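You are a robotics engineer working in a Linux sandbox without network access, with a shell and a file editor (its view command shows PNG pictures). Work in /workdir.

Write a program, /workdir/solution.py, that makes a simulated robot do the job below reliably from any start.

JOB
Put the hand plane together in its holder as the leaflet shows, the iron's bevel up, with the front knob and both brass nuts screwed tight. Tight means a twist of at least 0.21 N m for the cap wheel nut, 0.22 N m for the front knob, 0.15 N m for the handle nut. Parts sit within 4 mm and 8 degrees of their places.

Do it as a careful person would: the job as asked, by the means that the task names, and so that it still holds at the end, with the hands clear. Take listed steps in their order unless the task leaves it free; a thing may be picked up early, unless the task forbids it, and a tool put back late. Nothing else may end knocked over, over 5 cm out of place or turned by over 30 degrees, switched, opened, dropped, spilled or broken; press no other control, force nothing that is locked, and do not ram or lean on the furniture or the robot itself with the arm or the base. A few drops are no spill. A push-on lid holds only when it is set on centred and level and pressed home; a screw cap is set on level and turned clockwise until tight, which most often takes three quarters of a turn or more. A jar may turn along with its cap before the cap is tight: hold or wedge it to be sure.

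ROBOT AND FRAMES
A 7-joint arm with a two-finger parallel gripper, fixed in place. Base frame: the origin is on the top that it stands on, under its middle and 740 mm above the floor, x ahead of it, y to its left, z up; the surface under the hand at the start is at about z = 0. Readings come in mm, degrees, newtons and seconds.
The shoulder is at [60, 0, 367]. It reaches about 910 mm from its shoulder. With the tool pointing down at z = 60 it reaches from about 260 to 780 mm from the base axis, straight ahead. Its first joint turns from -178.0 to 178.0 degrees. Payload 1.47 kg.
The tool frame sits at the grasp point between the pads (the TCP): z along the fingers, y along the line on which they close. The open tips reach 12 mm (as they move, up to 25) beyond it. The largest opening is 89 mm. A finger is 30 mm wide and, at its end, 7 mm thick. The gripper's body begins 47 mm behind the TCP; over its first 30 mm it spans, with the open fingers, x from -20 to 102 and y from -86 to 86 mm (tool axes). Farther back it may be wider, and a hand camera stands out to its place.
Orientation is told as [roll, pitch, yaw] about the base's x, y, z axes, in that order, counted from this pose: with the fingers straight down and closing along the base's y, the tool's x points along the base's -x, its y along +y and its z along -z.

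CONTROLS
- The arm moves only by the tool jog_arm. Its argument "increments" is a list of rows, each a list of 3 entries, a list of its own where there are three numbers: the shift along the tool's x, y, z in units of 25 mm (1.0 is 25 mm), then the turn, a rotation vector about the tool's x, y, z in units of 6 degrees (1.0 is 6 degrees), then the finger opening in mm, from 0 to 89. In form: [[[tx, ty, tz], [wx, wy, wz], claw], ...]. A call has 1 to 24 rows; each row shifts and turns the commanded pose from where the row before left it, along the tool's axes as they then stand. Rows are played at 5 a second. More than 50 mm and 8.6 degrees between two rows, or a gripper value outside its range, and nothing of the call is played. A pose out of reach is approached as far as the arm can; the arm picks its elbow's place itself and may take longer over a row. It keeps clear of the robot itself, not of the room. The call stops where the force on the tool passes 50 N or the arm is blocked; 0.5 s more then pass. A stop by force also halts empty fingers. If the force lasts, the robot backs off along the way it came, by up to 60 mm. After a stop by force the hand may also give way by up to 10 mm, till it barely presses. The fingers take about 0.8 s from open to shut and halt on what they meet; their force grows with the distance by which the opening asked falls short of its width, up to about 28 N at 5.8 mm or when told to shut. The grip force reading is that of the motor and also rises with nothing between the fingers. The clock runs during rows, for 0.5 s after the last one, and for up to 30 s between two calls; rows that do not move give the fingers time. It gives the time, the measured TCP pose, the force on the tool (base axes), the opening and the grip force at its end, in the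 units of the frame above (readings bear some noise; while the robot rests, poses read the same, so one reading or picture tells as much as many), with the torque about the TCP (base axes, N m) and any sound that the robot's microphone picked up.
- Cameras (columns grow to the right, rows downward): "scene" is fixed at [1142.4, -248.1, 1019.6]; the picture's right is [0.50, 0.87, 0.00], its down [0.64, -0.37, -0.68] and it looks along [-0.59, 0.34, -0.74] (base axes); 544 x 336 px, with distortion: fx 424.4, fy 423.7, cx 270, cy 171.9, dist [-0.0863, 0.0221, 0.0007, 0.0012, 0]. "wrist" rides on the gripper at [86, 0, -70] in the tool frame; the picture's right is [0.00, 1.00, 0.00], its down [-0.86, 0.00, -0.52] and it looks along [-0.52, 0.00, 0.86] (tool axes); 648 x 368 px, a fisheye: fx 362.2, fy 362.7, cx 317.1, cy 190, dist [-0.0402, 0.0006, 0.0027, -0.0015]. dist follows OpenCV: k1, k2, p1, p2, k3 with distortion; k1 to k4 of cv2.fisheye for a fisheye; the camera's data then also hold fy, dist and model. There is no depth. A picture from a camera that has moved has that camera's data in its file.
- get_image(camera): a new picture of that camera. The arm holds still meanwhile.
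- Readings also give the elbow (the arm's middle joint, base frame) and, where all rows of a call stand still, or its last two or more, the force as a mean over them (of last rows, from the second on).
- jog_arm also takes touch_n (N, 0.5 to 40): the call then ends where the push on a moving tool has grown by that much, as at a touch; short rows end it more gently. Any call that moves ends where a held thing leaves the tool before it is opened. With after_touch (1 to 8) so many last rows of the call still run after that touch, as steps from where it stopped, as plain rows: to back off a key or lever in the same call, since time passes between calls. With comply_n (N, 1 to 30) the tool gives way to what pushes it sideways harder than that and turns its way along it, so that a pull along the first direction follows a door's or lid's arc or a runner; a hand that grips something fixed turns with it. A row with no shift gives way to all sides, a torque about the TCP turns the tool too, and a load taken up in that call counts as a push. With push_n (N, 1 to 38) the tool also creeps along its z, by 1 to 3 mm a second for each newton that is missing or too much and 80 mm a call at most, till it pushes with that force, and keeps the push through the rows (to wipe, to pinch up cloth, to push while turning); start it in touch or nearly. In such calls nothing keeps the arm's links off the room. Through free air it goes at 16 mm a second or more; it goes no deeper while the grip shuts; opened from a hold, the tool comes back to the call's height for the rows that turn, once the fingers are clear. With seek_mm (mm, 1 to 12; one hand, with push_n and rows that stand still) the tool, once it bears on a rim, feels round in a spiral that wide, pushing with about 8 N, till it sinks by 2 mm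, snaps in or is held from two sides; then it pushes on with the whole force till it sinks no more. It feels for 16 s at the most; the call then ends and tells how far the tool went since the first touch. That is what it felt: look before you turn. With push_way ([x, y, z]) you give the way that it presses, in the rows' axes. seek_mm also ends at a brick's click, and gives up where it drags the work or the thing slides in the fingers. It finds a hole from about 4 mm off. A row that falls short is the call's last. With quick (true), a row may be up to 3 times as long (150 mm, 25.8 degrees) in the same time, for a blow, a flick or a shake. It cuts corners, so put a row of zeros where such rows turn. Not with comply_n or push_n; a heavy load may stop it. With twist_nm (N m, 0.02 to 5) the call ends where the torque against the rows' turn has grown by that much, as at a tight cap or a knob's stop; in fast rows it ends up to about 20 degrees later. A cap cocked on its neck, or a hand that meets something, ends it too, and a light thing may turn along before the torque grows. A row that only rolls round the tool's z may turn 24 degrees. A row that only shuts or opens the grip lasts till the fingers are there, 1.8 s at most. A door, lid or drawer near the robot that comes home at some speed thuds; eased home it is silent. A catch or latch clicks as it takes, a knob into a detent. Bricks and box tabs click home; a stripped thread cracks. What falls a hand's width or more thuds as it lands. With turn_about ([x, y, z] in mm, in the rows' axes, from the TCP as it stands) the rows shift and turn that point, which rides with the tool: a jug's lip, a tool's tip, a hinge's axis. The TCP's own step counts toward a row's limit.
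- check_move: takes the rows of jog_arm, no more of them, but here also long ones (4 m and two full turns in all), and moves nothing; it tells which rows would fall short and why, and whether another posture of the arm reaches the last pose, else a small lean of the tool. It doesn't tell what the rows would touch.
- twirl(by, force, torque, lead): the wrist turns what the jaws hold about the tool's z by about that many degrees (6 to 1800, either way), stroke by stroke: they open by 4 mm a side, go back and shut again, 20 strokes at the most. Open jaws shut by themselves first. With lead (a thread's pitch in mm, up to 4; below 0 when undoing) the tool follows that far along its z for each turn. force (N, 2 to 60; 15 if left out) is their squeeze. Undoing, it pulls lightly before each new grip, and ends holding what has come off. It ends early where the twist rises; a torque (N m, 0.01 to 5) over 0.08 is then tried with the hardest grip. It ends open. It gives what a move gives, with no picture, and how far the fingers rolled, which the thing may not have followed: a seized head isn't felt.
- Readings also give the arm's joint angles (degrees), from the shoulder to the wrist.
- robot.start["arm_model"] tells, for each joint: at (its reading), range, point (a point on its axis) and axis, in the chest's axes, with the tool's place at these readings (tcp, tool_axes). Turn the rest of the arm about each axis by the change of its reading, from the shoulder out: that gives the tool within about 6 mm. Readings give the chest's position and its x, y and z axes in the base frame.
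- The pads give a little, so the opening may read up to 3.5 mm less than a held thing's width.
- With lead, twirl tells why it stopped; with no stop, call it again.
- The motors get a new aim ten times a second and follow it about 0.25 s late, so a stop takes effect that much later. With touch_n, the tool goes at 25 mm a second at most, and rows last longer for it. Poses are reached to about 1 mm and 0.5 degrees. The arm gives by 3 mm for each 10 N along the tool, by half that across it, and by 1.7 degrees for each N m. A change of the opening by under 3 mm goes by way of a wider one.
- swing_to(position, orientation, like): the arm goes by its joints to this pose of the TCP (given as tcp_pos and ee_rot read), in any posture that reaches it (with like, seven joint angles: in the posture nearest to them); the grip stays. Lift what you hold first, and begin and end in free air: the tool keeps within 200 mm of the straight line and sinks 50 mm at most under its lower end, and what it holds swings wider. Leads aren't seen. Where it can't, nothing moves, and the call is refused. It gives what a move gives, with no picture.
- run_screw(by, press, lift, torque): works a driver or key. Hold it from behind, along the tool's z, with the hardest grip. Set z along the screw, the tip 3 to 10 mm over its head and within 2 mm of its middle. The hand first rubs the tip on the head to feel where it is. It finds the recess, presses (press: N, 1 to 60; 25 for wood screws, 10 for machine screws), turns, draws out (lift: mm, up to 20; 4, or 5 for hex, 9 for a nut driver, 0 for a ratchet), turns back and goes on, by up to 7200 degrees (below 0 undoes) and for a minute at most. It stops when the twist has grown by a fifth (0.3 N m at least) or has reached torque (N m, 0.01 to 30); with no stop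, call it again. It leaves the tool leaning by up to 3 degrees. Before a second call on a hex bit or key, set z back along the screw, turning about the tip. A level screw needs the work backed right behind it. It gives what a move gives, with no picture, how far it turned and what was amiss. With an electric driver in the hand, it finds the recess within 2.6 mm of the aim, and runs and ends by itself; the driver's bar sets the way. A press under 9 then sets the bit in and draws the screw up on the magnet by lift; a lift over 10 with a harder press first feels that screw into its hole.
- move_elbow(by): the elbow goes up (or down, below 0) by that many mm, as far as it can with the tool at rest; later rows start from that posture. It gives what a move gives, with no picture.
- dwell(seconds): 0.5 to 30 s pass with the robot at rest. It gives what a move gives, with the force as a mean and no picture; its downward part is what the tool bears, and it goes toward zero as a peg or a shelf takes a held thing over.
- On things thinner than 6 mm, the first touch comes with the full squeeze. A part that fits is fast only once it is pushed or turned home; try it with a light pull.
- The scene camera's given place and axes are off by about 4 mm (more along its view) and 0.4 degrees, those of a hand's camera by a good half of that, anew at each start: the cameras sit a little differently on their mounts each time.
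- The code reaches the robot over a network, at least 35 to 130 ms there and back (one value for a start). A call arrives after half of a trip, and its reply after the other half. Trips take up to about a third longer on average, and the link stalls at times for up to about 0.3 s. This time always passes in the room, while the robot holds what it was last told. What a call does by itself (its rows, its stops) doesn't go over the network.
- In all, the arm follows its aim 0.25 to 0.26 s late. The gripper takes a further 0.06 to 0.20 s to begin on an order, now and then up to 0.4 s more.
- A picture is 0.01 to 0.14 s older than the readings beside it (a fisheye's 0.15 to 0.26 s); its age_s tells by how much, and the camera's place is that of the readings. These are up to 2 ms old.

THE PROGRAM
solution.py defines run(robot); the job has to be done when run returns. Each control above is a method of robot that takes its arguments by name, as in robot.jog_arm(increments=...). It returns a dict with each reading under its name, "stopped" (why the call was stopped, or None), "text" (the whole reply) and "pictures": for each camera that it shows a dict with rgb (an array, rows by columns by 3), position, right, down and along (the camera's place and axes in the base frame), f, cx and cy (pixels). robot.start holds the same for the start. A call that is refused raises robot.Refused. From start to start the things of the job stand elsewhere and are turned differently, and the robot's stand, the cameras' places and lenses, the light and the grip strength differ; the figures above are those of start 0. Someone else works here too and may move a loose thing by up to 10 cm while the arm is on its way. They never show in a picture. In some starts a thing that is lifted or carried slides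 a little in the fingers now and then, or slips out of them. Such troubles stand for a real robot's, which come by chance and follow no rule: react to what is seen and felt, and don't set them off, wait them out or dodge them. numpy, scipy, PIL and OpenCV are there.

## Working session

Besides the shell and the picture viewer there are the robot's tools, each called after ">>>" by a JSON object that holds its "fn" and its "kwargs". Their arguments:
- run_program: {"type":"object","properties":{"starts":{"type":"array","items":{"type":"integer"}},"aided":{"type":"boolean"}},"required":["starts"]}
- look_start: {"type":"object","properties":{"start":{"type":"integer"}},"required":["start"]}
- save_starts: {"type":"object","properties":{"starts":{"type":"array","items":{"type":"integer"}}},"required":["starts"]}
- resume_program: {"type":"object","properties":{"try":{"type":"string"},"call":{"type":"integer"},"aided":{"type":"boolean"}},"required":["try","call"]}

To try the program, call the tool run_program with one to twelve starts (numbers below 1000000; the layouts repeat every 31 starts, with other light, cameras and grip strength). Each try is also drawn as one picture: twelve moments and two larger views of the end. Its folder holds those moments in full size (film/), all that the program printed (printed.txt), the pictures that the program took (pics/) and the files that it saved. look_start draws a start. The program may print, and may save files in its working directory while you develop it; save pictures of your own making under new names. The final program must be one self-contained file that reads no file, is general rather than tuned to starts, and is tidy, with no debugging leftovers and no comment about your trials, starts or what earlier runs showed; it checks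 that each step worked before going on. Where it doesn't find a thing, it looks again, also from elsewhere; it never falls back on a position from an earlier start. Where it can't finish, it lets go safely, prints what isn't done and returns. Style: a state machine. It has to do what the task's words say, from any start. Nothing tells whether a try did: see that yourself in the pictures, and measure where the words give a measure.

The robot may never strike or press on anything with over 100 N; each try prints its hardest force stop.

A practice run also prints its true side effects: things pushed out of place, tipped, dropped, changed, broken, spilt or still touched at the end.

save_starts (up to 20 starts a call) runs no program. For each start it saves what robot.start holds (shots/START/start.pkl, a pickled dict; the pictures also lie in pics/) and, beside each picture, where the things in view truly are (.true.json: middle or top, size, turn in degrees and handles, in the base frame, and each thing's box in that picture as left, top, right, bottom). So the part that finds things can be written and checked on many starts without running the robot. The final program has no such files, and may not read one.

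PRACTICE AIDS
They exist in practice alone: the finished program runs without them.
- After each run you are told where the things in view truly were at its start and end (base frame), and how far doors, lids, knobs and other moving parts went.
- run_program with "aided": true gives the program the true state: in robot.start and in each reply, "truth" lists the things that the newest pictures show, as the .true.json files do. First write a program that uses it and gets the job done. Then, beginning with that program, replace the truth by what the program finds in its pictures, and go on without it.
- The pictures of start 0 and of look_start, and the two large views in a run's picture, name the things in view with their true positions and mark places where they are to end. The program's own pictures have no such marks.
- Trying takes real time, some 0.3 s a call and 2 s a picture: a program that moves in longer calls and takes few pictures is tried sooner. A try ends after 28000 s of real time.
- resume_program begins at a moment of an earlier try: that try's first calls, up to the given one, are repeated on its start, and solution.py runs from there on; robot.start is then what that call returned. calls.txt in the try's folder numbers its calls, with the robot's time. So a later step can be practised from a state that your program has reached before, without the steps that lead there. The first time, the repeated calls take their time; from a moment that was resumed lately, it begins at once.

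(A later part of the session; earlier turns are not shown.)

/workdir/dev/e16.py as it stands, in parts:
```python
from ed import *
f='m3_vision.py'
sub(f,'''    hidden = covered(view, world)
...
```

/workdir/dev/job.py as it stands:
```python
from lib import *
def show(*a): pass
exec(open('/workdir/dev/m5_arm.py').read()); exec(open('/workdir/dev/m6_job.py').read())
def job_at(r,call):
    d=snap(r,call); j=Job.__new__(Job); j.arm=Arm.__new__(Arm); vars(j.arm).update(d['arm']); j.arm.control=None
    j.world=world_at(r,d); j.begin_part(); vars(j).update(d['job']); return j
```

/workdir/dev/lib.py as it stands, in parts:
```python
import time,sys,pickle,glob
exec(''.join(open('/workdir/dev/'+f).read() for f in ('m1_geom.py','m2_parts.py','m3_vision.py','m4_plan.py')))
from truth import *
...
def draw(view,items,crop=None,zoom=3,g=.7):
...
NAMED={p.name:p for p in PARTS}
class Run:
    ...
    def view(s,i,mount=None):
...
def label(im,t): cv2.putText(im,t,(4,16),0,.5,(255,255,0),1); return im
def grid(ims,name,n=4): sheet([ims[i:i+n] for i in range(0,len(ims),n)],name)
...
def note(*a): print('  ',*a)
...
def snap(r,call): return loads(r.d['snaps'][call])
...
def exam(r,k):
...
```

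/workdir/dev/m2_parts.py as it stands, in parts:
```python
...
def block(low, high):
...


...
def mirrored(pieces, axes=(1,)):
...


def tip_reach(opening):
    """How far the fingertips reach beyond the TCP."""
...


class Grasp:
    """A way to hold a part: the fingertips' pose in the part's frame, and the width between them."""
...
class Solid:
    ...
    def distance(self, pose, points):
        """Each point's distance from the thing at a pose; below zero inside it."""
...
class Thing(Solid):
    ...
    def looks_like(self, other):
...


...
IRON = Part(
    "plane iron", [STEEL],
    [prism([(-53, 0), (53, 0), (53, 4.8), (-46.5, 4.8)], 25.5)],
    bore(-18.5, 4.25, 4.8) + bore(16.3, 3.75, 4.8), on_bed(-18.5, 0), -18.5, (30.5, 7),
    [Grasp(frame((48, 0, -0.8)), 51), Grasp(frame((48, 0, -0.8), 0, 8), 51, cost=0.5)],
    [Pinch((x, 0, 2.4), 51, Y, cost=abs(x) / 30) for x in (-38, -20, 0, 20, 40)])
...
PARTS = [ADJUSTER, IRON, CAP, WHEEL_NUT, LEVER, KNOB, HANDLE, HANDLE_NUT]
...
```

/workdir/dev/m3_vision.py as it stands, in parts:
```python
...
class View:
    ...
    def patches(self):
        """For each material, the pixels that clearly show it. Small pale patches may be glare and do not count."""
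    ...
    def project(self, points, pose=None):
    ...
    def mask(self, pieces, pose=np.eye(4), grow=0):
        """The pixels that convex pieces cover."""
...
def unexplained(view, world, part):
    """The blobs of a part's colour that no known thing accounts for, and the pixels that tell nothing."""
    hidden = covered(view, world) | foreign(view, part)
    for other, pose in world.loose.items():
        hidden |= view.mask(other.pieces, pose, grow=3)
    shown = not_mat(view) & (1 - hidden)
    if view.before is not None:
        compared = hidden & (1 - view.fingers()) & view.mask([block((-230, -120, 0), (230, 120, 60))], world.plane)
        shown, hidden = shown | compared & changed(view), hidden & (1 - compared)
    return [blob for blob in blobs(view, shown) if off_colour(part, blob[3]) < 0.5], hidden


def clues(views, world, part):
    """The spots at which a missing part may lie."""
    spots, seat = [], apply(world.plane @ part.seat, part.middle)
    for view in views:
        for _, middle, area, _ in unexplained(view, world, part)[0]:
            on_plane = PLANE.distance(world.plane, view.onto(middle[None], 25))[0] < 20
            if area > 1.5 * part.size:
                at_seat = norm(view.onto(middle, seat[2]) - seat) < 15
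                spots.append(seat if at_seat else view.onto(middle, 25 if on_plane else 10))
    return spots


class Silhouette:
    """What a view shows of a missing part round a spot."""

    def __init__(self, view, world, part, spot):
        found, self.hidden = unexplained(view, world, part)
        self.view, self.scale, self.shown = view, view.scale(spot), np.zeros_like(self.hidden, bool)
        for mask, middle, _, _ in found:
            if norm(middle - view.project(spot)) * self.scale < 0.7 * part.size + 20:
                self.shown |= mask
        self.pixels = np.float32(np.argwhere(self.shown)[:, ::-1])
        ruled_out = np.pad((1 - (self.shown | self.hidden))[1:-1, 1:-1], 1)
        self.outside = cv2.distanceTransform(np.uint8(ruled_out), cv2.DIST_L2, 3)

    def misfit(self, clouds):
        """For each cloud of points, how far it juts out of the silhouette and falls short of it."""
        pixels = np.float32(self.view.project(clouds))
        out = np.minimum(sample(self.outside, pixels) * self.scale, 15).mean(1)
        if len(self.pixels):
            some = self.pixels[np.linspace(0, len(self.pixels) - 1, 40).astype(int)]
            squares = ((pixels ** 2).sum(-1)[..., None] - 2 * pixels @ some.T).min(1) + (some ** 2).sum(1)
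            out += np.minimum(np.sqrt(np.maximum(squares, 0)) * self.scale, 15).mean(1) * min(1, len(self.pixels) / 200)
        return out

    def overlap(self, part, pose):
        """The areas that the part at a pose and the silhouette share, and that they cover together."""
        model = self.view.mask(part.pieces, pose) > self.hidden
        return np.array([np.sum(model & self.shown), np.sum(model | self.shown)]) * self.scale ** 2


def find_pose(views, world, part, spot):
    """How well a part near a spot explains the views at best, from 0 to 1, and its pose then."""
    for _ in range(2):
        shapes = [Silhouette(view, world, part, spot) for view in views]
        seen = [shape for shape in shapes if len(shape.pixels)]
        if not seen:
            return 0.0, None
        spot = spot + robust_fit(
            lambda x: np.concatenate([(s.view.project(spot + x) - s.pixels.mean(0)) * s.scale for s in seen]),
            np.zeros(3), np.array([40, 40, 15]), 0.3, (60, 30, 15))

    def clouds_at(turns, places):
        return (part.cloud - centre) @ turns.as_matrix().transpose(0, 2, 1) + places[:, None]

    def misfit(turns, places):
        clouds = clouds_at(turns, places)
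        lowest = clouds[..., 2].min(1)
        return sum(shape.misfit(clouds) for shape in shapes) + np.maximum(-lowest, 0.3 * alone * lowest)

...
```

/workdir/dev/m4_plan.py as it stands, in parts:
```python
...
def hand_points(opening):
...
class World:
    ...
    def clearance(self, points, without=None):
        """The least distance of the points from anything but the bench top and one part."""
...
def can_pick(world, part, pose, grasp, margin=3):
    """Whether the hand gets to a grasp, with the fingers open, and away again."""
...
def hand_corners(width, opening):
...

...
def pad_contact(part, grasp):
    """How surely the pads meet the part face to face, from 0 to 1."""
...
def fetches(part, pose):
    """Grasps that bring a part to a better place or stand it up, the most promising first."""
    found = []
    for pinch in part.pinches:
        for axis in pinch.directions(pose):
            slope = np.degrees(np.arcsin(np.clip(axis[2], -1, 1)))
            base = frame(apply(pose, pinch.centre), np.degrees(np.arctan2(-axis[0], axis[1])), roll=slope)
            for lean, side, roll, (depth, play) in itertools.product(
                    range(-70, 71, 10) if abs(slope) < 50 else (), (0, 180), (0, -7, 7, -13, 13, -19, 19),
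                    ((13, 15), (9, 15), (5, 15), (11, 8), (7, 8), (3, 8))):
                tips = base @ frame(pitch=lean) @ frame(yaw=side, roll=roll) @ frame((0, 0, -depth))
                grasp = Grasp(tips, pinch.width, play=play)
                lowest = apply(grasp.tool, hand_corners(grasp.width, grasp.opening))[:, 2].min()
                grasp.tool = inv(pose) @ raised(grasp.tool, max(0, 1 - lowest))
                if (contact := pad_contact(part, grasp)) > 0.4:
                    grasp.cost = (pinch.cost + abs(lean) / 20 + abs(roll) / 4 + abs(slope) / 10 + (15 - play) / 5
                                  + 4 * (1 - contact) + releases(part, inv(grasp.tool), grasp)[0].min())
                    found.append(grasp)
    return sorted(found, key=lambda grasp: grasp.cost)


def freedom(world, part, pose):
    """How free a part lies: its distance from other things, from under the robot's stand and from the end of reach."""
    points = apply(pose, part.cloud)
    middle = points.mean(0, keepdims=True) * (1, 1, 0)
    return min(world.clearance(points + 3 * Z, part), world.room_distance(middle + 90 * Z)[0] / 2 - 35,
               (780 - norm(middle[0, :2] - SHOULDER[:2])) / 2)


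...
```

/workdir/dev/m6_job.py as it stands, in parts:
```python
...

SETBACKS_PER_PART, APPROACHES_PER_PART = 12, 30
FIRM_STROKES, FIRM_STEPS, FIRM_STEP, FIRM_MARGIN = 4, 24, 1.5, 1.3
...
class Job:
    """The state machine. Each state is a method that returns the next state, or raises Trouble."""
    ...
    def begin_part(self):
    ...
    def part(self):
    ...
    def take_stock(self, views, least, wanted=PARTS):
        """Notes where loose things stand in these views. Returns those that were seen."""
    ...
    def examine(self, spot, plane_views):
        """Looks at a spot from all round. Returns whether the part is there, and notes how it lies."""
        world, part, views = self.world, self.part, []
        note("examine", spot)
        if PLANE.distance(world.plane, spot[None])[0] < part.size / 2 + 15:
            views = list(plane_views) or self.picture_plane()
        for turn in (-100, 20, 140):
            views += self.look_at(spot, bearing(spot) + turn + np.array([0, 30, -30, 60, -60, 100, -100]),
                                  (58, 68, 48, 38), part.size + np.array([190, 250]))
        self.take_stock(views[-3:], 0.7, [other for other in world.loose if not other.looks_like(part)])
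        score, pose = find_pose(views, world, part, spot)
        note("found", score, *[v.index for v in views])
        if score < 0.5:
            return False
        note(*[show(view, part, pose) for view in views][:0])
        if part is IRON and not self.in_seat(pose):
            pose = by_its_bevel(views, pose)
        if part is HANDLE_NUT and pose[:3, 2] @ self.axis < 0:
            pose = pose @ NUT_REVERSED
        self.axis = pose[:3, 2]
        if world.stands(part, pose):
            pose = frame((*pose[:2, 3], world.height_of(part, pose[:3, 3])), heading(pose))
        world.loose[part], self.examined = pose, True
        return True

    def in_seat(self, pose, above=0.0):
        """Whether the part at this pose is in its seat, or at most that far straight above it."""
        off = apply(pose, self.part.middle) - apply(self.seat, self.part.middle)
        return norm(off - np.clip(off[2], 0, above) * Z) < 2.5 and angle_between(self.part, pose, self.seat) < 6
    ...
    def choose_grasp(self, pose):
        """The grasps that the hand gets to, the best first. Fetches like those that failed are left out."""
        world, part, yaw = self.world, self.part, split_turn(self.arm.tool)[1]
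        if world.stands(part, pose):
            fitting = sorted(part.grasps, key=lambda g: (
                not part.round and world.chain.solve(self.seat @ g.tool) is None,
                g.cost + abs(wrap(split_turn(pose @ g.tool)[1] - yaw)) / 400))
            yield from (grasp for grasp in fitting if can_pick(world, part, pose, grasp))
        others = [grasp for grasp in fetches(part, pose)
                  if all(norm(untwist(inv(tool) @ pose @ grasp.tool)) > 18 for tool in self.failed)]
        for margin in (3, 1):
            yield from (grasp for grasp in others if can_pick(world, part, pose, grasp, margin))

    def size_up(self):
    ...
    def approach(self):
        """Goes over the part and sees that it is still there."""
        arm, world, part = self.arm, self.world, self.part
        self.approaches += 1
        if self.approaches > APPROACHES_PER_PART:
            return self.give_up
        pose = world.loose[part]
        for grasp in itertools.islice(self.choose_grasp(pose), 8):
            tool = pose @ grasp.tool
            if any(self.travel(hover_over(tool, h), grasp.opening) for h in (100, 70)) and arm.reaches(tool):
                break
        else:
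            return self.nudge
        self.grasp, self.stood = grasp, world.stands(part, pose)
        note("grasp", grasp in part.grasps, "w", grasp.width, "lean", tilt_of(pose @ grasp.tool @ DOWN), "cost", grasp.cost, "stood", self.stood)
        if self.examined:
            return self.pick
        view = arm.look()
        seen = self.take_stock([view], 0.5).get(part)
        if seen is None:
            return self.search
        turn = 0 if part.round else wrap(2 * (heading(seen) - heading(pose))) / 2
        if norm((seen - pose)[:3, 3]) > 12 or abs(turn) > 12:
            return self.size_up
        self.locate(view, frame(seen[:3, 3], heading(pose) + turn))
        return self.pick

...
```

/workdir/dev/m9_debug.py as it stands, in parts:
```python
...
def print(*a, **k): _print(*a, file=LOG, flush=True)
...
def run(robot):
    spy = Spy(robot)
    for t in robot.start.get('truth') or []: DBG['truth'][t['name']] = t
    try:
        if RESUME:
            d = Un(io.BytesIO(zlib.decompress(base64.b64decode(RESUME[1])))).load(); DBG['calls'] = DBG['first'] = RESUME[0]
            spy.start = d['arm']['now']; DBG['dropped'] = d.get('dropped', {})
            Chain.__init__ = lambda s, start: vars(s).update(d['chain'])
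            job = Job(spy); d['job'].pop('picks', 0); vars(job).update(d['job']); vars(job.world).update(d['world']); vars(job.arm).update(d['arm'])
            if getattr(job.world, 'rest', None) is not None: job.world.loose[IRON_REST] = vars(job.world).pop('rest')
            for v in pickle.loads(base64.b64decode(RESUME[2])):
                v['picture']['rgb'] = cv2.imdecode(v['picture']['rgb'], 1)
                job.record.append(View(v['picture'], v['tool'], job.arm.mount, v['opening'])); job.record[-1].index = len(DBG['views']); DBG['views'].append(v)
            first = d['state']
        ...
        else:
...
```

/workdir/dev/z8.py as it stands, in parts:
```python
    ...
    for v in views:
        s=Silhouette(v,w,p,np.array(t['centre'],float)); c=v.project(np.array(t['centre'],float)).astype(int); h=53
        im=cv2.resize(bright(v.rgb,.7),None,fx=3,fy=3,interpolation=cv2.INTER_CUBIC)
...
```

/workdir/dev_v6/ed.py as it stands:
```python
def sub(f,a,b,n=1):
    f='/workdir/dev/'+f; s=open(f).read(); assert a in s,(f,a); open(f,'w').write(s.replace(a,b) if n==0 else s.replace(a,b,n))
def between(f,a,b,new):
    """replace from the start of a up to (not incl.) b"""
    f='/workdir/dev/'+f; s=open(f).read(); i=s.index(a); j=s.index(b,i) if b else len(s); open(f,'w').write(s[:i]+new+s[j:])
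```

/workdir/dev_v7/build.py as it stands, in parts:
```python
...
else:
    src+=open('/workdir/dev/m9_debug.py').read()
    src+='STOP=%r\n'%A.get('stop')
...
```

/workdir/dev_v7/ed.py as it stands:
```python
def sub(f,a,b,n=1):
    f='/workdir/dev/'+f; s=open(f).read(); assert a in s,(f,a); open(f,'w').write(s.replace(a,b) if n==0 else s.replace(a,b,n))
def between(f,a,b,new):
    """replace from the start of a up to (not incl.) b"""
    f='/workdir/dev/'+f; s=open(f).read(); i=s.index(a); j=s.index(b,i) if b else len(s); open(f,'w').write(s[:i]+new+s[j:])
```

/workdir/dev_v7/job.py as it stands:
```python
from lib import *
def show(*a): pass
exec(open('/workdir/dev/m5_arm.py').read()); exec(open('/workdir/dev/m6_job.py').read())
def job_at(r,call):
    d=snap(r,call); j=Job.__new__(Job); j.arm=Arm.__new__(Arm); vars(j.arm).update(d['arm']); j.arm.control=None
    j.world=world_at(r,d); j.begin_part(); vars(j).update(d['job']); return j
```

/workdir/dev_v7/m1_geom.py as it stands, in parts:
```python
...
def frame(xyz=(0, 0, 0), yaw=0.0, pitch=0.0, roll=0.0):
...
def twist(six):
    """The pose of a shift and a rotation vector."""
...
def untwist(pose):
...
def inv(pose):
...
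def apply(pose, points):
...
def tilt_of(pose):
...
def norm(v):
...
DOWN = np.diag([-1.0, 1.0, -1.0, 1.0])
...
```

```bash
cd /workdir/dev; cat > e17.py <<'E'
from ed import *
f='m4_plan.py'
sub(f,'def freedom(world','''def cramped_fetches(world, part, pose, count=30000):
    """Grasps anywhere on a part that lies hemmed in, those with the most room and the surest hold first."""
    chance, skin, found = np.random.default_rng(0), apply(pose, part.skin), []
    draws = chance.uniform((-180, -50, -30, -12, 3), (180, 50, 30, 12, 12), (count, 5))
    for point, (yaw, pitch, roll, aside, depth) in zip(chance.choice(skin, count), draws):
        tips = frame(point, yaw, pitch, roll) @ frame((aside, 0, -depth))
        x, y, z = apply(inv(tips), skin).T
        across = y[(np.abs(x) < 15) & (z > 0) & (z < 48)]
        if len(across) == 0 or np.ptp(across) > 70:
            continue
        tips = tips @ frame((0, across.min() + np.ptp(across) / 2, 0))
        grasp = Grasp(inv(pose) @ tips, round(np.ptp(across)), play=7)
        tool = pose @ grasp.tool
        if (apply(tool, hand_corners(grasp.width, grasp.opening))[:, 2].min() > 0.5
                and (contact := pad_contact(part, grasp)) > 0.6
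                and (room := world.clearance(apply(tool, hand_points(grasp.opening)), part)) > 1):
            lever = norm(apply(inv(tips), skin.mean(0))[::2])
            grasp.cost = tilt_of(tips) / 20 + lever / 10 + 5 * (1 - contact) - min(room, 4)
            found.append(grasp)
    return sorted(found, key=lambda grasp: grasp.cost)


def freedom(world''')
f='m6_job.py'
sub(f,'''        others = [grasp for grasp in fetches(part, pose)
                  if all(norm(untwist(inv(tool) @ pose @ grasp.tool)) > 18 for tool in self.failed)]
        for margin in (3, 1):
            yield from (grasp for grasp in others if can_pick(world, part, pose, grasp, margin))
''','''
        def usable(grasps, margin):
            new = (g for g in grasps if all(norm(untwist(inv(tool) @ pose @ g.tool)) > 18 for tool in self.failed))
            return (grasp for grasp in new if can_pick(world, part, pose, grasp, margin))

        others = fetches(part, pose)
        yield from itertools.chain(usable(others, 3), usable(others, 1))
        yield from usable(cramped_fetches(world, part, pose), 1)
''')
sub(f,'''            return self.give_up
        pose = world.loose[part]
''','''            return self.give_up
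        if len(self.failed) >= MISSES_BEFORE_NUDGE:
            return self.nudge
        pose = world.loose[part]
''')
sub(f,'SETBACKS_PER_PART, APPROACHES_PER_PART = 12, 30','SETBACKS_PER_PART, APPROACHES_PER_PART, MISSES_BEFORE_NUDGE = 16, 30, 3')
E
python3 e17.py; cat > t41.py <<'E'
from job import *
import job as J, lib
J.note=lib.note=lambda *a:None
ims=[]
for run,call,k in [('42.106',647,14),('42.109',81,0),('42.109',137,2),('42.103',173,2),('42.111',162,1),('42.111',189,2)]:
    r=Run(run); j=job_at(r,call); w,p=j.world,j.part
    views,_,_,spot,t=exam(r,k); pose=w.loose.pop(p); j.take_stock(views[-3:],0.7,[o for o in w.loose if not o.looks_like(p)]); w.loose[p]=pose
    t0=time.time(); G=cramped_fetches(w,p,pose); t1=time.time(); ok=list(itertools.islice((g for g in G if can_pick(w,p,pose,g,1)),5))
    print(run,call,p.name,len(G),'%.0fs'%(t1-t0),[('w%d c%.1f lean%.0f room%.1f pad%.2f'%(g.width,g.cost,tilt_of(pose@g.tool@DOWN),w.clearance(apply(pose@g.tool,hand_points(g.opening)),p),pad_contact(p,g))) for g in ok[:3]])
    for v in views[-3:] if ok else []:
        g=ok[0]; tip,side=tip_reach(g.opening),g.opening/2; F=mirrored([block((-15,side,tip-15),(15,side+7,tip))])
        ims.append(label(draw(v,[(F,[q[q[:,2]>tip-1] for q in F],pose@g.tool,(0,255,0))],crop=320,zoom=2),run))
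grid(ims,'o',6)
E
python3 t41.py
```

```text
42.106 647 cap wheel nut 3 59s ['w12 c2.0 lean42 room5.2 pad0.71']
42.109 81 depth adjuster 30 34s ['w61 c-2.0 lean7 room3.6 pad0.82', 'w63 c-0.8 lean5 room3.3 pad0.63', 'w5 c0.4 lean13 room6.5 pad0.69']
42.109 137 depth adjuster 12 34s ['w62 c-1.8 lean6 room4.3 pad0.79', 'w63 c-0.1 lean6 room2.3 pad0.71', 'w63 c1.5 lean16 room2.1 pad0.70']
42.103 173 plane iron 0 3s []
42.111 162 plane iron 0 3s []
42.111 189 plane iron 0 3s []
(646, 1938, 3)
```

View /workdir/pics/o.png

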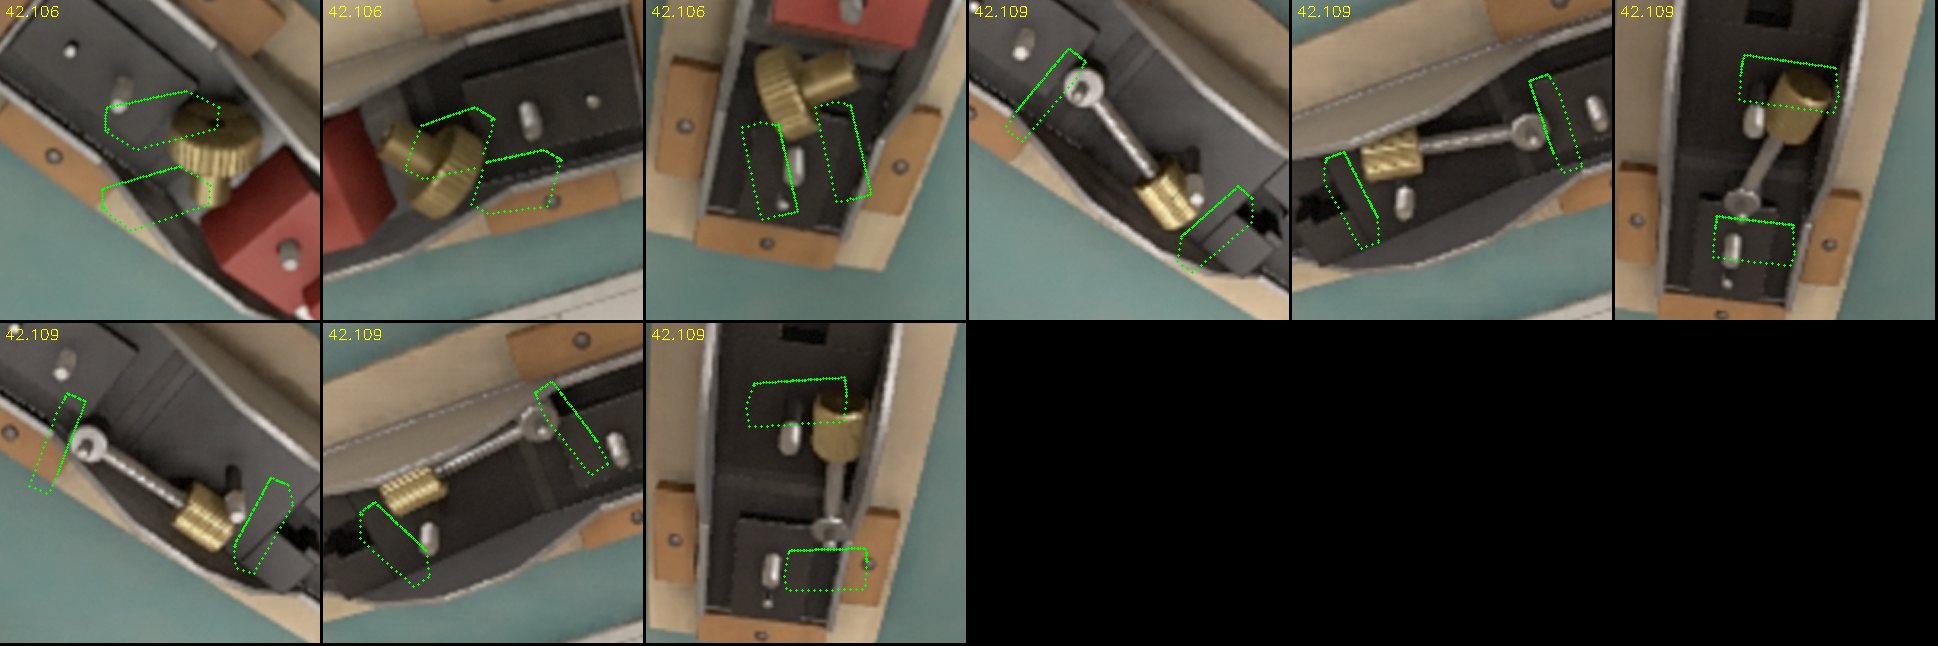

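```bash
cd /workdir/dev; cat > e18.py <<'E'
from ed import *
f='m4_plan.py'
between(f,'def cramped_fetches','def freedom(world','''def cramped_fetches(world, part, pose):
    """Grasps anywhere on a part that lies hemmed in, those with the most room and the surest hold first."""
    chance, skin = np.random.default_rng(0), apply(pose, part.skin)

    def rated(tips):
        x, y, z = apply(inv(tips), skin).T
        across = y[(np.abs(x) < 15) & (z > 0) & (z < 48)]
        if len(across) == 0 or np.ptp(across) > 70:
            return np.inf, tips, None
        tips = tips @ frame((0, across.min() + np.ptp(across) / 2, 0))
        grasp = Grasp(inv(pose) @ tips, round(np.ptp(across)), play=7)
        if (contact := pad_contact(part, grasp)) < 0.4:
            return np.inf, tips, None
        hand = apply(pose @ grasp.tool, hand_points(grasp.opening))
        room = min(world.clearance(hand, part), part.distance(pose, hand).min(), hand[:, 2].min() + 2, 3)
        grasp.cost = tilt_of(tips) / 20 + norm(apply(inv(tips), skin.mean(0))[::2]) / 10 + 6 * (1 - contact) - 2 * room
        return grasp.cost, tips, grasp

    def improved(best):
        for spread in np.linspace(3, 0.5, 70):
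            tried = rated(best[1] @ twist(chance.normal(size=6) * spread * (1, 0, 0.6, 2, 2, 2)))
            best = tried if tried[0] < best[0] else best
        return best[2]

    draws = chance.uniform((-180, -50, -30, -12, 2), (180, 50, 30, 12, 12), (5000, 5))
    tries = sorted((rated(frame(point, *draw[:3]) @ frame((draw[3], 0, -draw[4])))
                    for point, draw in zip(chance.choice(skin, len(draws)), draws)), key=lambda tried: tried[0])
    return sorted((improved(tried) for tried in tries[:40] if tried[2]), key=lambda grasp: grasp.cost)


''')
E
python3 e18.py; python3 t41.py
```

```text
42.106 647 cap wheel nut 40 30s ['w11 c-3.3 lean15 room4.6 pad0.83', 'w11 c-3.0 lean3 room3.1 pad0.70', 'w12 c-1.7 lean18 room6.8 pad0.71']
42.109 81 depth adjuster 40 21s ['w62 c-4.9 lean5 room5.3 pad1.00', 'w63 c-4.8 lean2 room3.0 pad0.82', 'w62 c-4.6 lean4 room4.1 pad0.89']
42.109 137 depth adjuster 40 22s ['w63 c-5.2 lean2 room3.3 pad0.90', 'w62 c-5.2 lean4 room3.2 pad1.00', 'w63 c-5.0 lean5 room3.0 pad0.89']
42.103 173 plane iron 40 6s ['w52 c-1.6 lean16 room3.2 pad0.43', 'w54 c-1.5 lean9 room5.4 pad0.55', 'w51 c-1.5 lean22 room3.7 pad0.43']
42.111 162 plane iron 40 14s ['w51 c2.0 lean12 room5.0 pad0.61', 'w51 c2.2 lean1 room12.6 pad0.66', 'w52 c2.5 lean11 room3.2 pad0.45']
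42.111 189 plane iron 40 15s []
(969, 1938, 3)
```

View /workdir/pics/o.png

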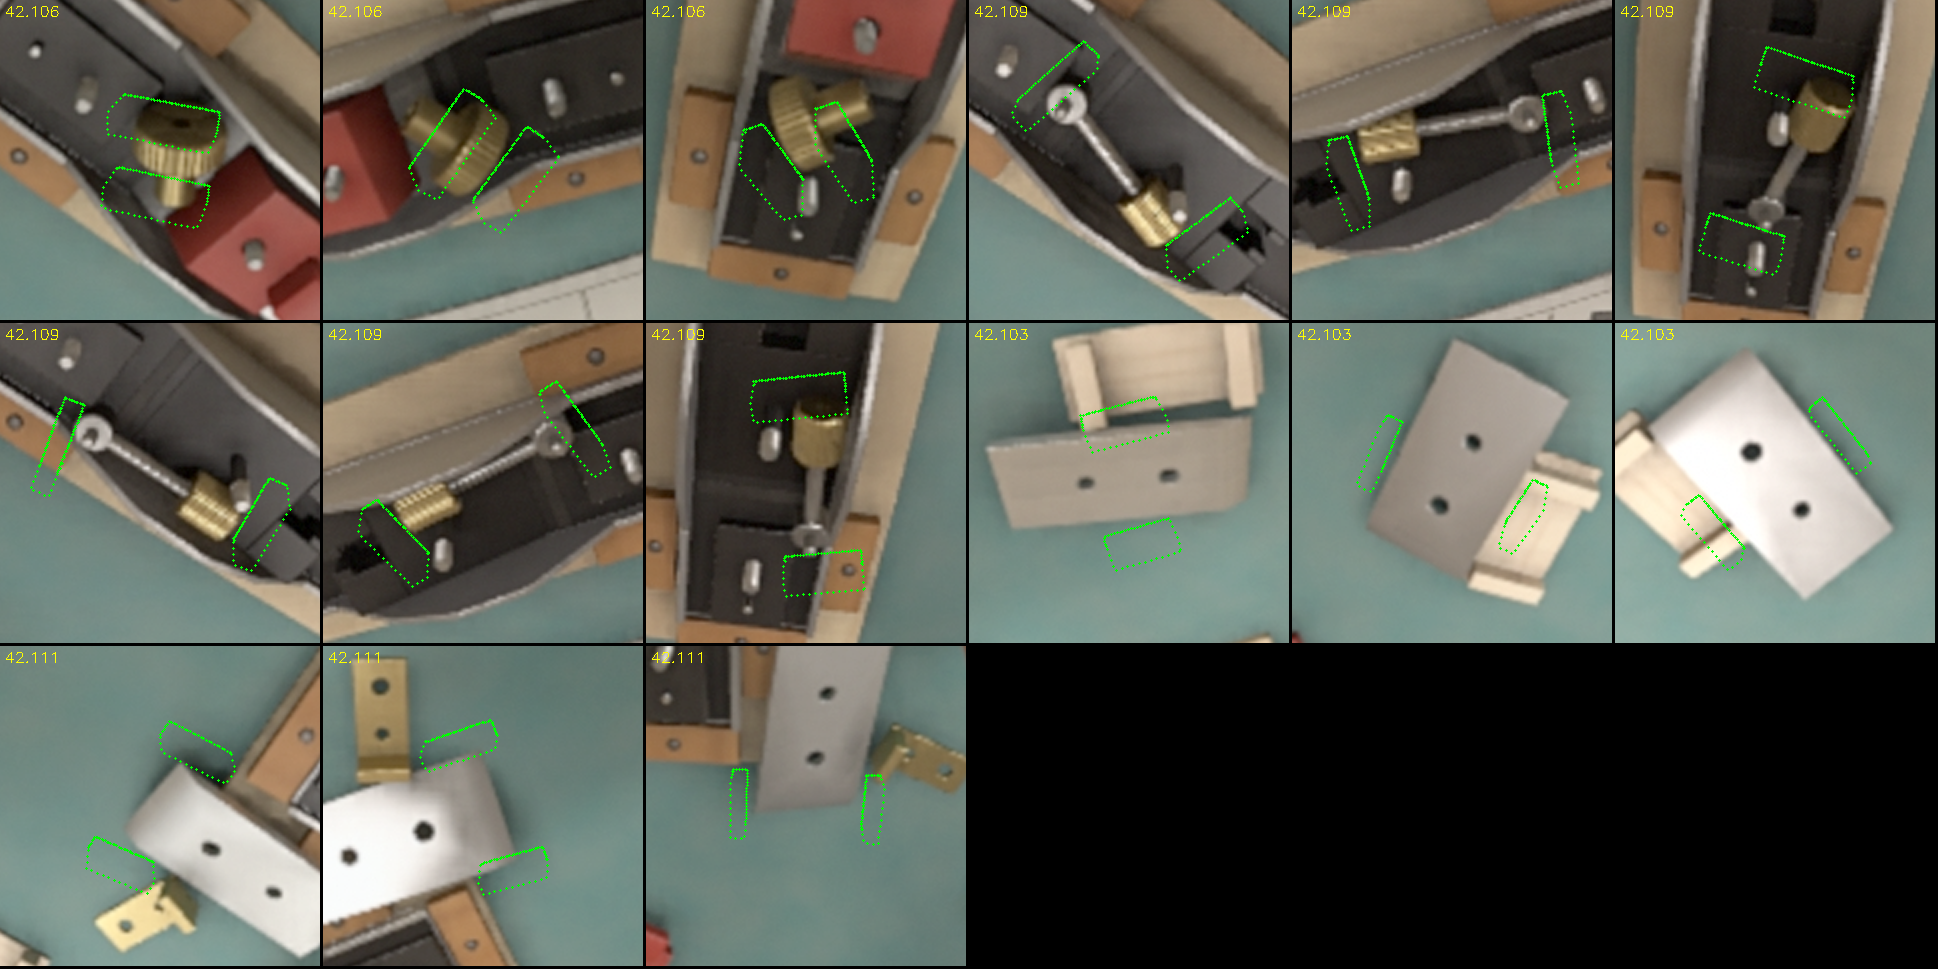

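```bash
cd /workdir/dev; python3 - <<'E'
from ed import *
sub('m4_plan.py','if (contact := pad_contact(part, grasp)) > 0.4:\n                    grasp.cost = (pinch','if (contact := pad_contact(part, grasp)) > 0.5:\n                    grasp.cost = (pinch')
sub('m9_debug.py',"d['job'].pop('picks', 0);","d['job'].pop('picks', 0); d['job'].setdefault('examined', d['state'] == 'approach');")
E
./build.py resume=42.109:81 fast stop='size_up plane iron' maxt=6; python3 -c "
from lib import *
print(snap(Run('42.109'),81)['state'],snap(Run('42.106'),647)['state'],snap(Run('42.106'),629)['state'],snap(Run('42.109'),60)['state'])"
```

```text
built 2238 lines
nudge recover search search
```

```bash
cd /workdir/dev; ./build.py resume=42.109:60 fast stop='size_up plane iron' maxt=6
```

```text
built 2238 lines
```

>>> {"fn": "resume_program", "kwargs": {"try": "042_start109", "call": 60, "aided": true}}

```text
start 109: the program ran to its end; ended at 751 s after 303 calls; force stops 0; side effects: none; picture: runs/043_start109/film.png
truly, at the start (base frame, mm): depth adjuster middle [228.0, 349.0, 10.0], turned -44.0 degrees; plane iron middle [214.0, 155.0, 16.0], turned -6.0 degrees; lever cap middle [199.0, 432.0, 10.0], turned -1.0 degrees; mouth lever middle [523.0, 272.0, 10.0], turned 125.0 degrees; plane handle middle [756.0, 355.0, 50.0], turned -26.0 degrees; cap wheel nut middle [374.0, 233.0, 14.0], turned 51.0 degrees; front knob middle [530.0, 187.0, 27.0], turned 117.0 degrees; handle nut middle [614.0, 170.0, 8.0], turned 87.0 degrees; iron rest middle [215.0, 155.0, 7.0], turned -6.0 degrees; plane body middle [450.0, 400.0, 67.0], turned 0.0 degrees
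truly, at the end (base frame, mm): depth adjuster middle [414.0, 207.0, 8.0], turned 105.0 degrees; plane iron middle [214.0, 155.0, 16.0], turned -6.0 degrees; lever cap middle [199.0, 432.0, 10.0], turned -1.0 degrees; mouth lever middle [523.0, 272.0, 10.0], turned 125.0 degrees; plane handle middle [756.0, 355.0, 50.0], turned -26.0 degrees; cap wheel nut middle [366.0, 182.0, 12.0], turned 163.0 degrees; front knob middle [530.0, 187.0, 27.0], turned 117.0 degrees; handle nut middle [614.0, 170.0, 8.0], turned 87.0 degrees; plane body middle [450.0, 400.0, 67.0], turned 0.0 degrees; leaflet middle [340.0, 606.0, 133.0], turned 1.0 degrees
TROUBLE put_down depth adjuster the arm was stopped on its way (stoppe ; TROUBLE search depth adjuster it is not to be seen ; TROUBLE search depth adjuster it is not to be seen ; TROUBLE search depth adjuster it is not to be seen ; TROUBLE search depth adjuster it is not to be seen ; END calls 363 t 750.6 pictures 115 cpu 97 ; FITTED 0 troubles 5
```

```bash
cd /workdir; grep -v "hypothesis" runs/043_start109/log.txt | head -60 | cut -c1-170
```

```text
[60 t=0 v3] search depth adjuster
      truth depth adjuster [396.0, 392.0, 27.0] -15.0 9 [12.0, 42.0]
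   examine [404.41 389.84  25.  ]
   stock front knob 0.98 front knob 0.97- plane handle 0.93 lever cap 0.89 lever cap 0.89- front knob 0.72- plane handle 0.66- lever cap 0.53-
   exam 0
   found 0.75 3 4 5 6 7 8
[81 t=159 v9] resume depth adjuster
[81 t=159 v9] approach depth adjuster
   grasp False w 13.60 lean 50.36 cost 10.49 stood False
[84 t=196 v9] pick depth adjuster
   located [397.18 391.99] -15.07 0.48
   gripped 14.20 26.20 [-0.3, 0.0, -0.1] [-0.23 -0.27 -0.21 -0.02 -0.22  0.12]
      truth depth adjuster [396.0, 393.0, 27.0] -16.0 9 [12.0, 42.0]
   lifted 14.20 [-0.2, -0.3, -0.8]
[92 t=207 v11] put_down depth adjuster
      truth-held [ 0.2  0.5 -0.6] yaw -1 tilt 8/8
   hold 1.50 1.15 match 0.67 width 14.20 gap 45.33
    #96 jog_arm {} t: 229.6 | tcp_pos: [511.0, 25.2, 188.6] | ee_rot: [7.4, -43.7, 23.2] | moment: [0.01, 0.1, 0.04] | gripper_width: 0.0 | heard: thud | stopped in row 9
   TROUBLE put_down depth adjuster the arm was stopped on its way (stopped in row 9: the held thing left the tool; the commanded pose is now the measured one)
depth adjuster: the arm was stopped on its way (stopped in row 9: the held thing left the tool; the commanded pose is now the measured one)
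[96 t=230 v12] recover depth adjuster
[98 t=232 v12] search depth adjuster
   unwound [ 63.2 -33.1 -70.6 157.1  -2.8   1.8 143. ] [56.3, -8.6, -22.3, 118.1, -3.4, 69.6, 142.9]
      truth depth adjuster [414.0, 207.0, 8.0] 105.0 90 [-2.0, 19.0]
   examine [411.72 210.14  10.  ]
   stock front knob 0.96 lever cap 0.88 front knob 0.83- front knob 0.80- lever cap 0.60-
   exam 1
   found 0.37 13 14 15
   examine [363.89 178.67  10.  ]
   stock front knob 0.97 lever cap 0.88 lever cap 0.56-
   exam 2
   found 0.33 16 17 18
   examine [ 32.99 216.84  10.  ]
   stock
   exam 3
   found 0.00 25 26 27
   examine [ -8.63 217.9   10.  ]
   stock
   exam 4
   found 0.11 28 29 30
   examine [ 76.59 220.77  10.  ]
   stock lever cap 0.97 iron's rest 0.64- iron's rest 0.64- lever cap 0.51-
   exam 5
   found 0.16 34 35 36
   stock lever cap 0.95 plane handle 0.95 handle nut 0.93 plane iron 0.91 lever cap 0.90- plane handle 0.88- mouth lever 0.74 plane iron 0.73- plane handle 0.68- plane ha
   TROUBLE search depth adjuster it is not to be seen
depth adjuster: it is not to be seen
[171 t=377 v40] recover depth adjuster
[173 t=381 v40] search depth adjuster
   examine [409.94 235.6   10.  ]
   stock front knob 0.98 front knob 0.91- front knob 0.89- lever cap 0.88 lever cap 0.59-
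   exam 6
   found 0.35 44 45 46
   examine [362.96 178.87  10.  ]
   stock front knob 0.98 lever cap 0.89 lever cap 0.61-
   exam 7
   found 0.38 47 48 49
   examine [ 40.12 216.19  10.  ]
   stock lever cap 0.97 front knob 0.92 lever cap 0.59-
   exam 8
```

```bash
cd /workdir/dev; sed -i 's/h=53/h=int(sys.argv[2]) if len(sys.argv)>2 else 53/; s/grid(ims,.o.,6)/grid(ims if h<60 else [i for i in ims if i.any()],"o",6 if h<60 else 3)/' z8.py; python3 z8.py "[('43.109',1),('43.109',2)]" 105
```

```text
43.109 1 0.36949258291845655 [414.0, 207.0, 8.0] 105.0 90 [388.52 182.46  14.11] 68.8812728207315
43.109 2 0.33131411123140514 [414.0, 207.0, 8.0] 105.0 90 [382.62 201.56  16.12] 15.47375967436511
(1266, 1899, 3)
```

View /workdir/pics/o.png

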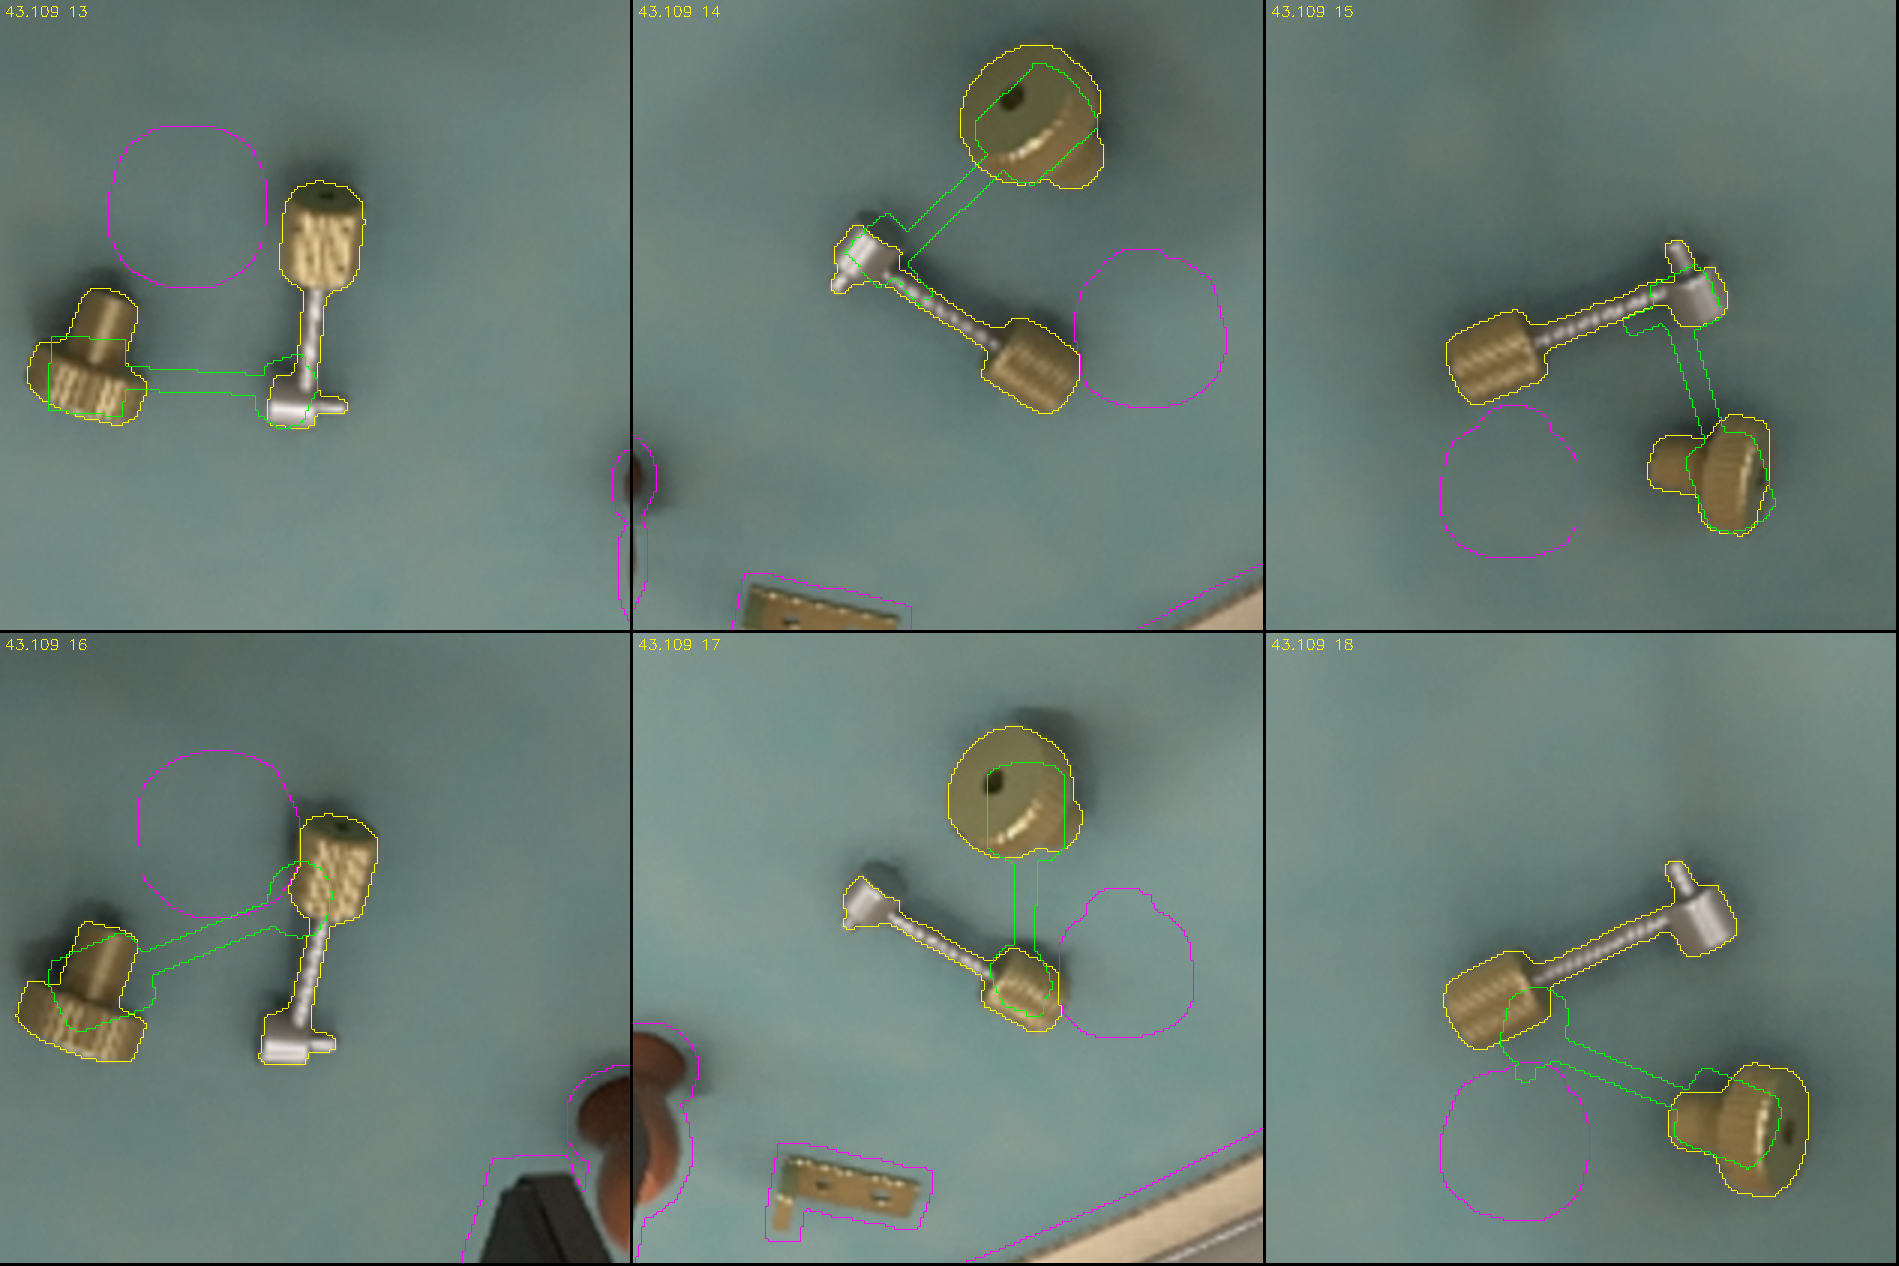

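```bash
cd /workdir/dev; cat > e19.py <<'E'
from ed import *
f='m3_vision.py'
sub(f,'''        hidden |= view.mask(other.pieces, pose, grow=3)
''','''        on_top = sum(view.patches[colour] for colour in part.colours if colour not in other.colours)
        hidden |= view.mask(other.pieces, pose, grow=3) & (1 - on_top)
''')
sub(f,'''    """What a view shows of a missing part round a spot."""

    def __init__(self, view, world, part, spot):
''','''    """What a view shows of a missing part round a spot: all the blobs there, or a `single` one."""

    def __init__(self, view, world, part, spot, single):
''')
sub(f,'''        for mask, middle, _, _ in found:
            if norm(middle - view.project(spot)) * self.scale < 0.7 * part.size + 20:
                self.shown |= mask
''','''        for mask, middle, _, _ in sorted(found, key=lambda blob: norm(blob[1] - view.project(spot))):
            if single and self.shown.any():
                self.hidden |= mask
            elif norm(middle - view.project(spot)) * self.scale < 0.7 * part.size + 20:
                self.shown |= mask
''')
sub(f,'''def find_pose(views, world, part, spot):
    """How well a part near a spot explains the views at best, from 0 to 1, and its pose then."""
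    for _ in range(2):
        shapes = [Silhouette(view, world, part, spot) for view in views]
''','''def find_pose(views, world, part, spot):
    """How well a part near a spot explains the views at best, from 0 to 1, and its pose then."""
    found = fit_pose(views, world, part, spot, False)
    return found if found[0] > 0.75 else max(found, fit_pose(views, world, part, spot, True), key=lambda f: f[0])


def fit_pose(views, world, part, spot, single):
    """Breeds poses that fill the silhouettes, and judges the best of them by their edges."""
    for _ in range(2):
        shapes = [Silhouette(view, world, part, spot, single) for view in views]
''')
sub(f,'def clues(views','''def is_gone(views, part, pose):
    """Whether the mat shows where a part should be."""
    inner = [cv2.erode(view.mask(part.pieces, pose), np.ones((5, 5), np.uint8)) > 0 for view in views]
    return any(mask.sum() > 50 and view.solid[mask].mean() < 0.75 for view, mask in zip(views, inner))


def clues(views''')
f='m6_job.py'
between(f,"        self.take_stock(views[-3:], 0.7,","        note(*[show(view, part, pose) for view in views][:0])\n        if part is IRON",'''        self.take_stock(views[-3:], 0.7, [other for other in world.loose if not other.looks_like(part)])
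        knocked = {other: world.loose.pop(other) for other in PARTS
                   if other in world.loose and norm((world.loose[other][:3, 3] - spot)[:2]) < 150
                   and is_gone(views, other, world.loose[other])}
        score, pose = find_pose(views, world, part, spot)
        note("found", score, *[v.index for v in views], "knocked", *[other.name for other in knocked])
        if score > 0.5:
            self.note_found(views, pose)
        for other, before in knocked.items():
            spots = sorted(clues(views[-2:], world, other), key=lambda s: norm(s - before[:3, 3]))
            found = [find_pose(views, world, other, s) for s in spots[:3]]
            world.loose[other] = max(found + [(0.6, before)], key=lambda f: f[0])[1]
            note("   neighbour", other.name, [f[0] for f in found], world.loose[other][:3, 3], tilt_of(world.loose[other]))
        return score > 0.5

    def note_found(self, views, pose):
        """Notes how the part lies, once it is clear which way up it is."""
        world, part = self.world, self.part
''')
sub(f,'''        world.loose[part], self.examined = pose, True
        return True
''','''        world.loose[part], self.examined = pose, True
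''')
sub('z8.py',"np.array(t['centre'],float)); c=","np.array(t['centre'],float),False); c=")
E
python3 e19.py; cat > t42.py <<'E'
"""whole examine() offline on recorded views"""
from job import *
import job as J, lib, multiprocessing as mp
lib.note=lambda *a:None
def one(a):
    n,k=a; r=Run(n); views,w,p,spot,t=exam(r,k); L=[]
    J.note=lambda *a:L.append(a) if a and a[0] in('found','   neighbour') else None
    j=Job.__new__(Job); j.world=w; j.begin_part(); j.arm=None
    on=[v for v in views if v.before is not None]; it=iter([v for v in views if v.before is None])
    j.look_at=lambda *a:list(itertools.islice(it,1)); j.picture_plane=lambda:on
    t0=time.time(); ok=j.examine(spot,on); T=r.d['views'][views[-1].index]['truth']
    out='%s %d %s %.2f %.0fs'%(n,k,p.name[-8:],L[0][1],time.time()-t0)
    if ok and t: out+=' err %.0f tilt %.0f/%.0f'%(norm(apply(w.loose[p],p.middle)-t['centre']),tilt_of(w.loose[p]),t['tilt'])
    for l in L[1:]:
        o=NAMED[l[1]]; q=T.get(o.name); out+=' | %s %s'%(o.name[-8:],np.round(l[2],2))+(' err %.0f tilt %.0f/%.0f'%(norm(apply(w.loose[o],o.middle)-q['centre']),l[4],q['tilt']) if q else '')
    return out
if __name__=='__main__':
    for o in mp.Pool(2).imap(one,eval(sys.argv[1])): print(o,flush=True)
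E
python3 t42.py "[('43.109',k) for k in (0,1,2,6,7)]+[('42.111',k) for k in (1,2,4,5)]+[('42.99',k) for k in range(10)]+[('42.102',1),('42.103',4)]"
```

```text
43.109 0 adjuster 0.75 9s err 0 tilt 8/9
43.109 1 adjuster 0.82 11s err 0 tilt 91/90 | heel nut [0.91 0.92] err 0 tilt 66/65
43.109 2 adjuster 0.34 16s | heel nut [0.41 0.42 0.92] err 1 tilt 66/65
43.109 6 adjuster 0.78 6s err 0 tilt 90/90
43.109 7 adjuster 0.38 5s
42.111 1 ane iron 0.91 5s err 1 tilt 19/19
42.111 2 ane iron 0.86 15s err 0 tilt 5/5 | heel nut [0.92 0.92] err 1 tilt 3/0
42.111 4 ane iron 0.87 5s err 1 tilt 0/0
42.111 5 ane iron 0.85 21s err 1 tilt 0/0 | heel nut [0.89 0.89 0.05] err 0 tilt 1/0
42.99 0 adjuster 0.73 18s err 1 tilt 13/13 | heel nut [0.9 0.9] err 0 tilt 0/0
42.99 1 adjuster 0.82 10s err 0 tilt 0/0 | ndle nut [0.92 0.92 0.48] err 1 tilt 4/0
42.99 2 ane iron 0.94 4s err 1 tilt 178/180
42.99 3 ane iron 0.92 4s err 1 tilt 178/180
42.99 4 ane iron 0.91 3s err 0 tilt 179/180
42.99 5 ane iron 0.92 3s err 1 tilt 0/0
42.99 6 ever cap 0.91 31s err 1 tilt 0/12 | e handle [0.75 0.79 0.23] err 1 tilt 15/15
42.99 7 ever cap 0.23 27s | e handle [0.87 0.77] err 1 tilt 15/15
42.99 8 ever cap 0.91 40s err 1 tilt 0/12 | e handle [0.82 0.84 0.22] err 1 tilt 15/15
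42.99 9 heel nut 0.79 10s err 1 tilt 0/0 | e handle [0.82 0.82] err 1 tilt 15/15
42.102 1 ane iron 0.92 3s err 1 tilt 0/0
42.103 4 ane iron 0.94 3s err 1 tilt 0/0
```

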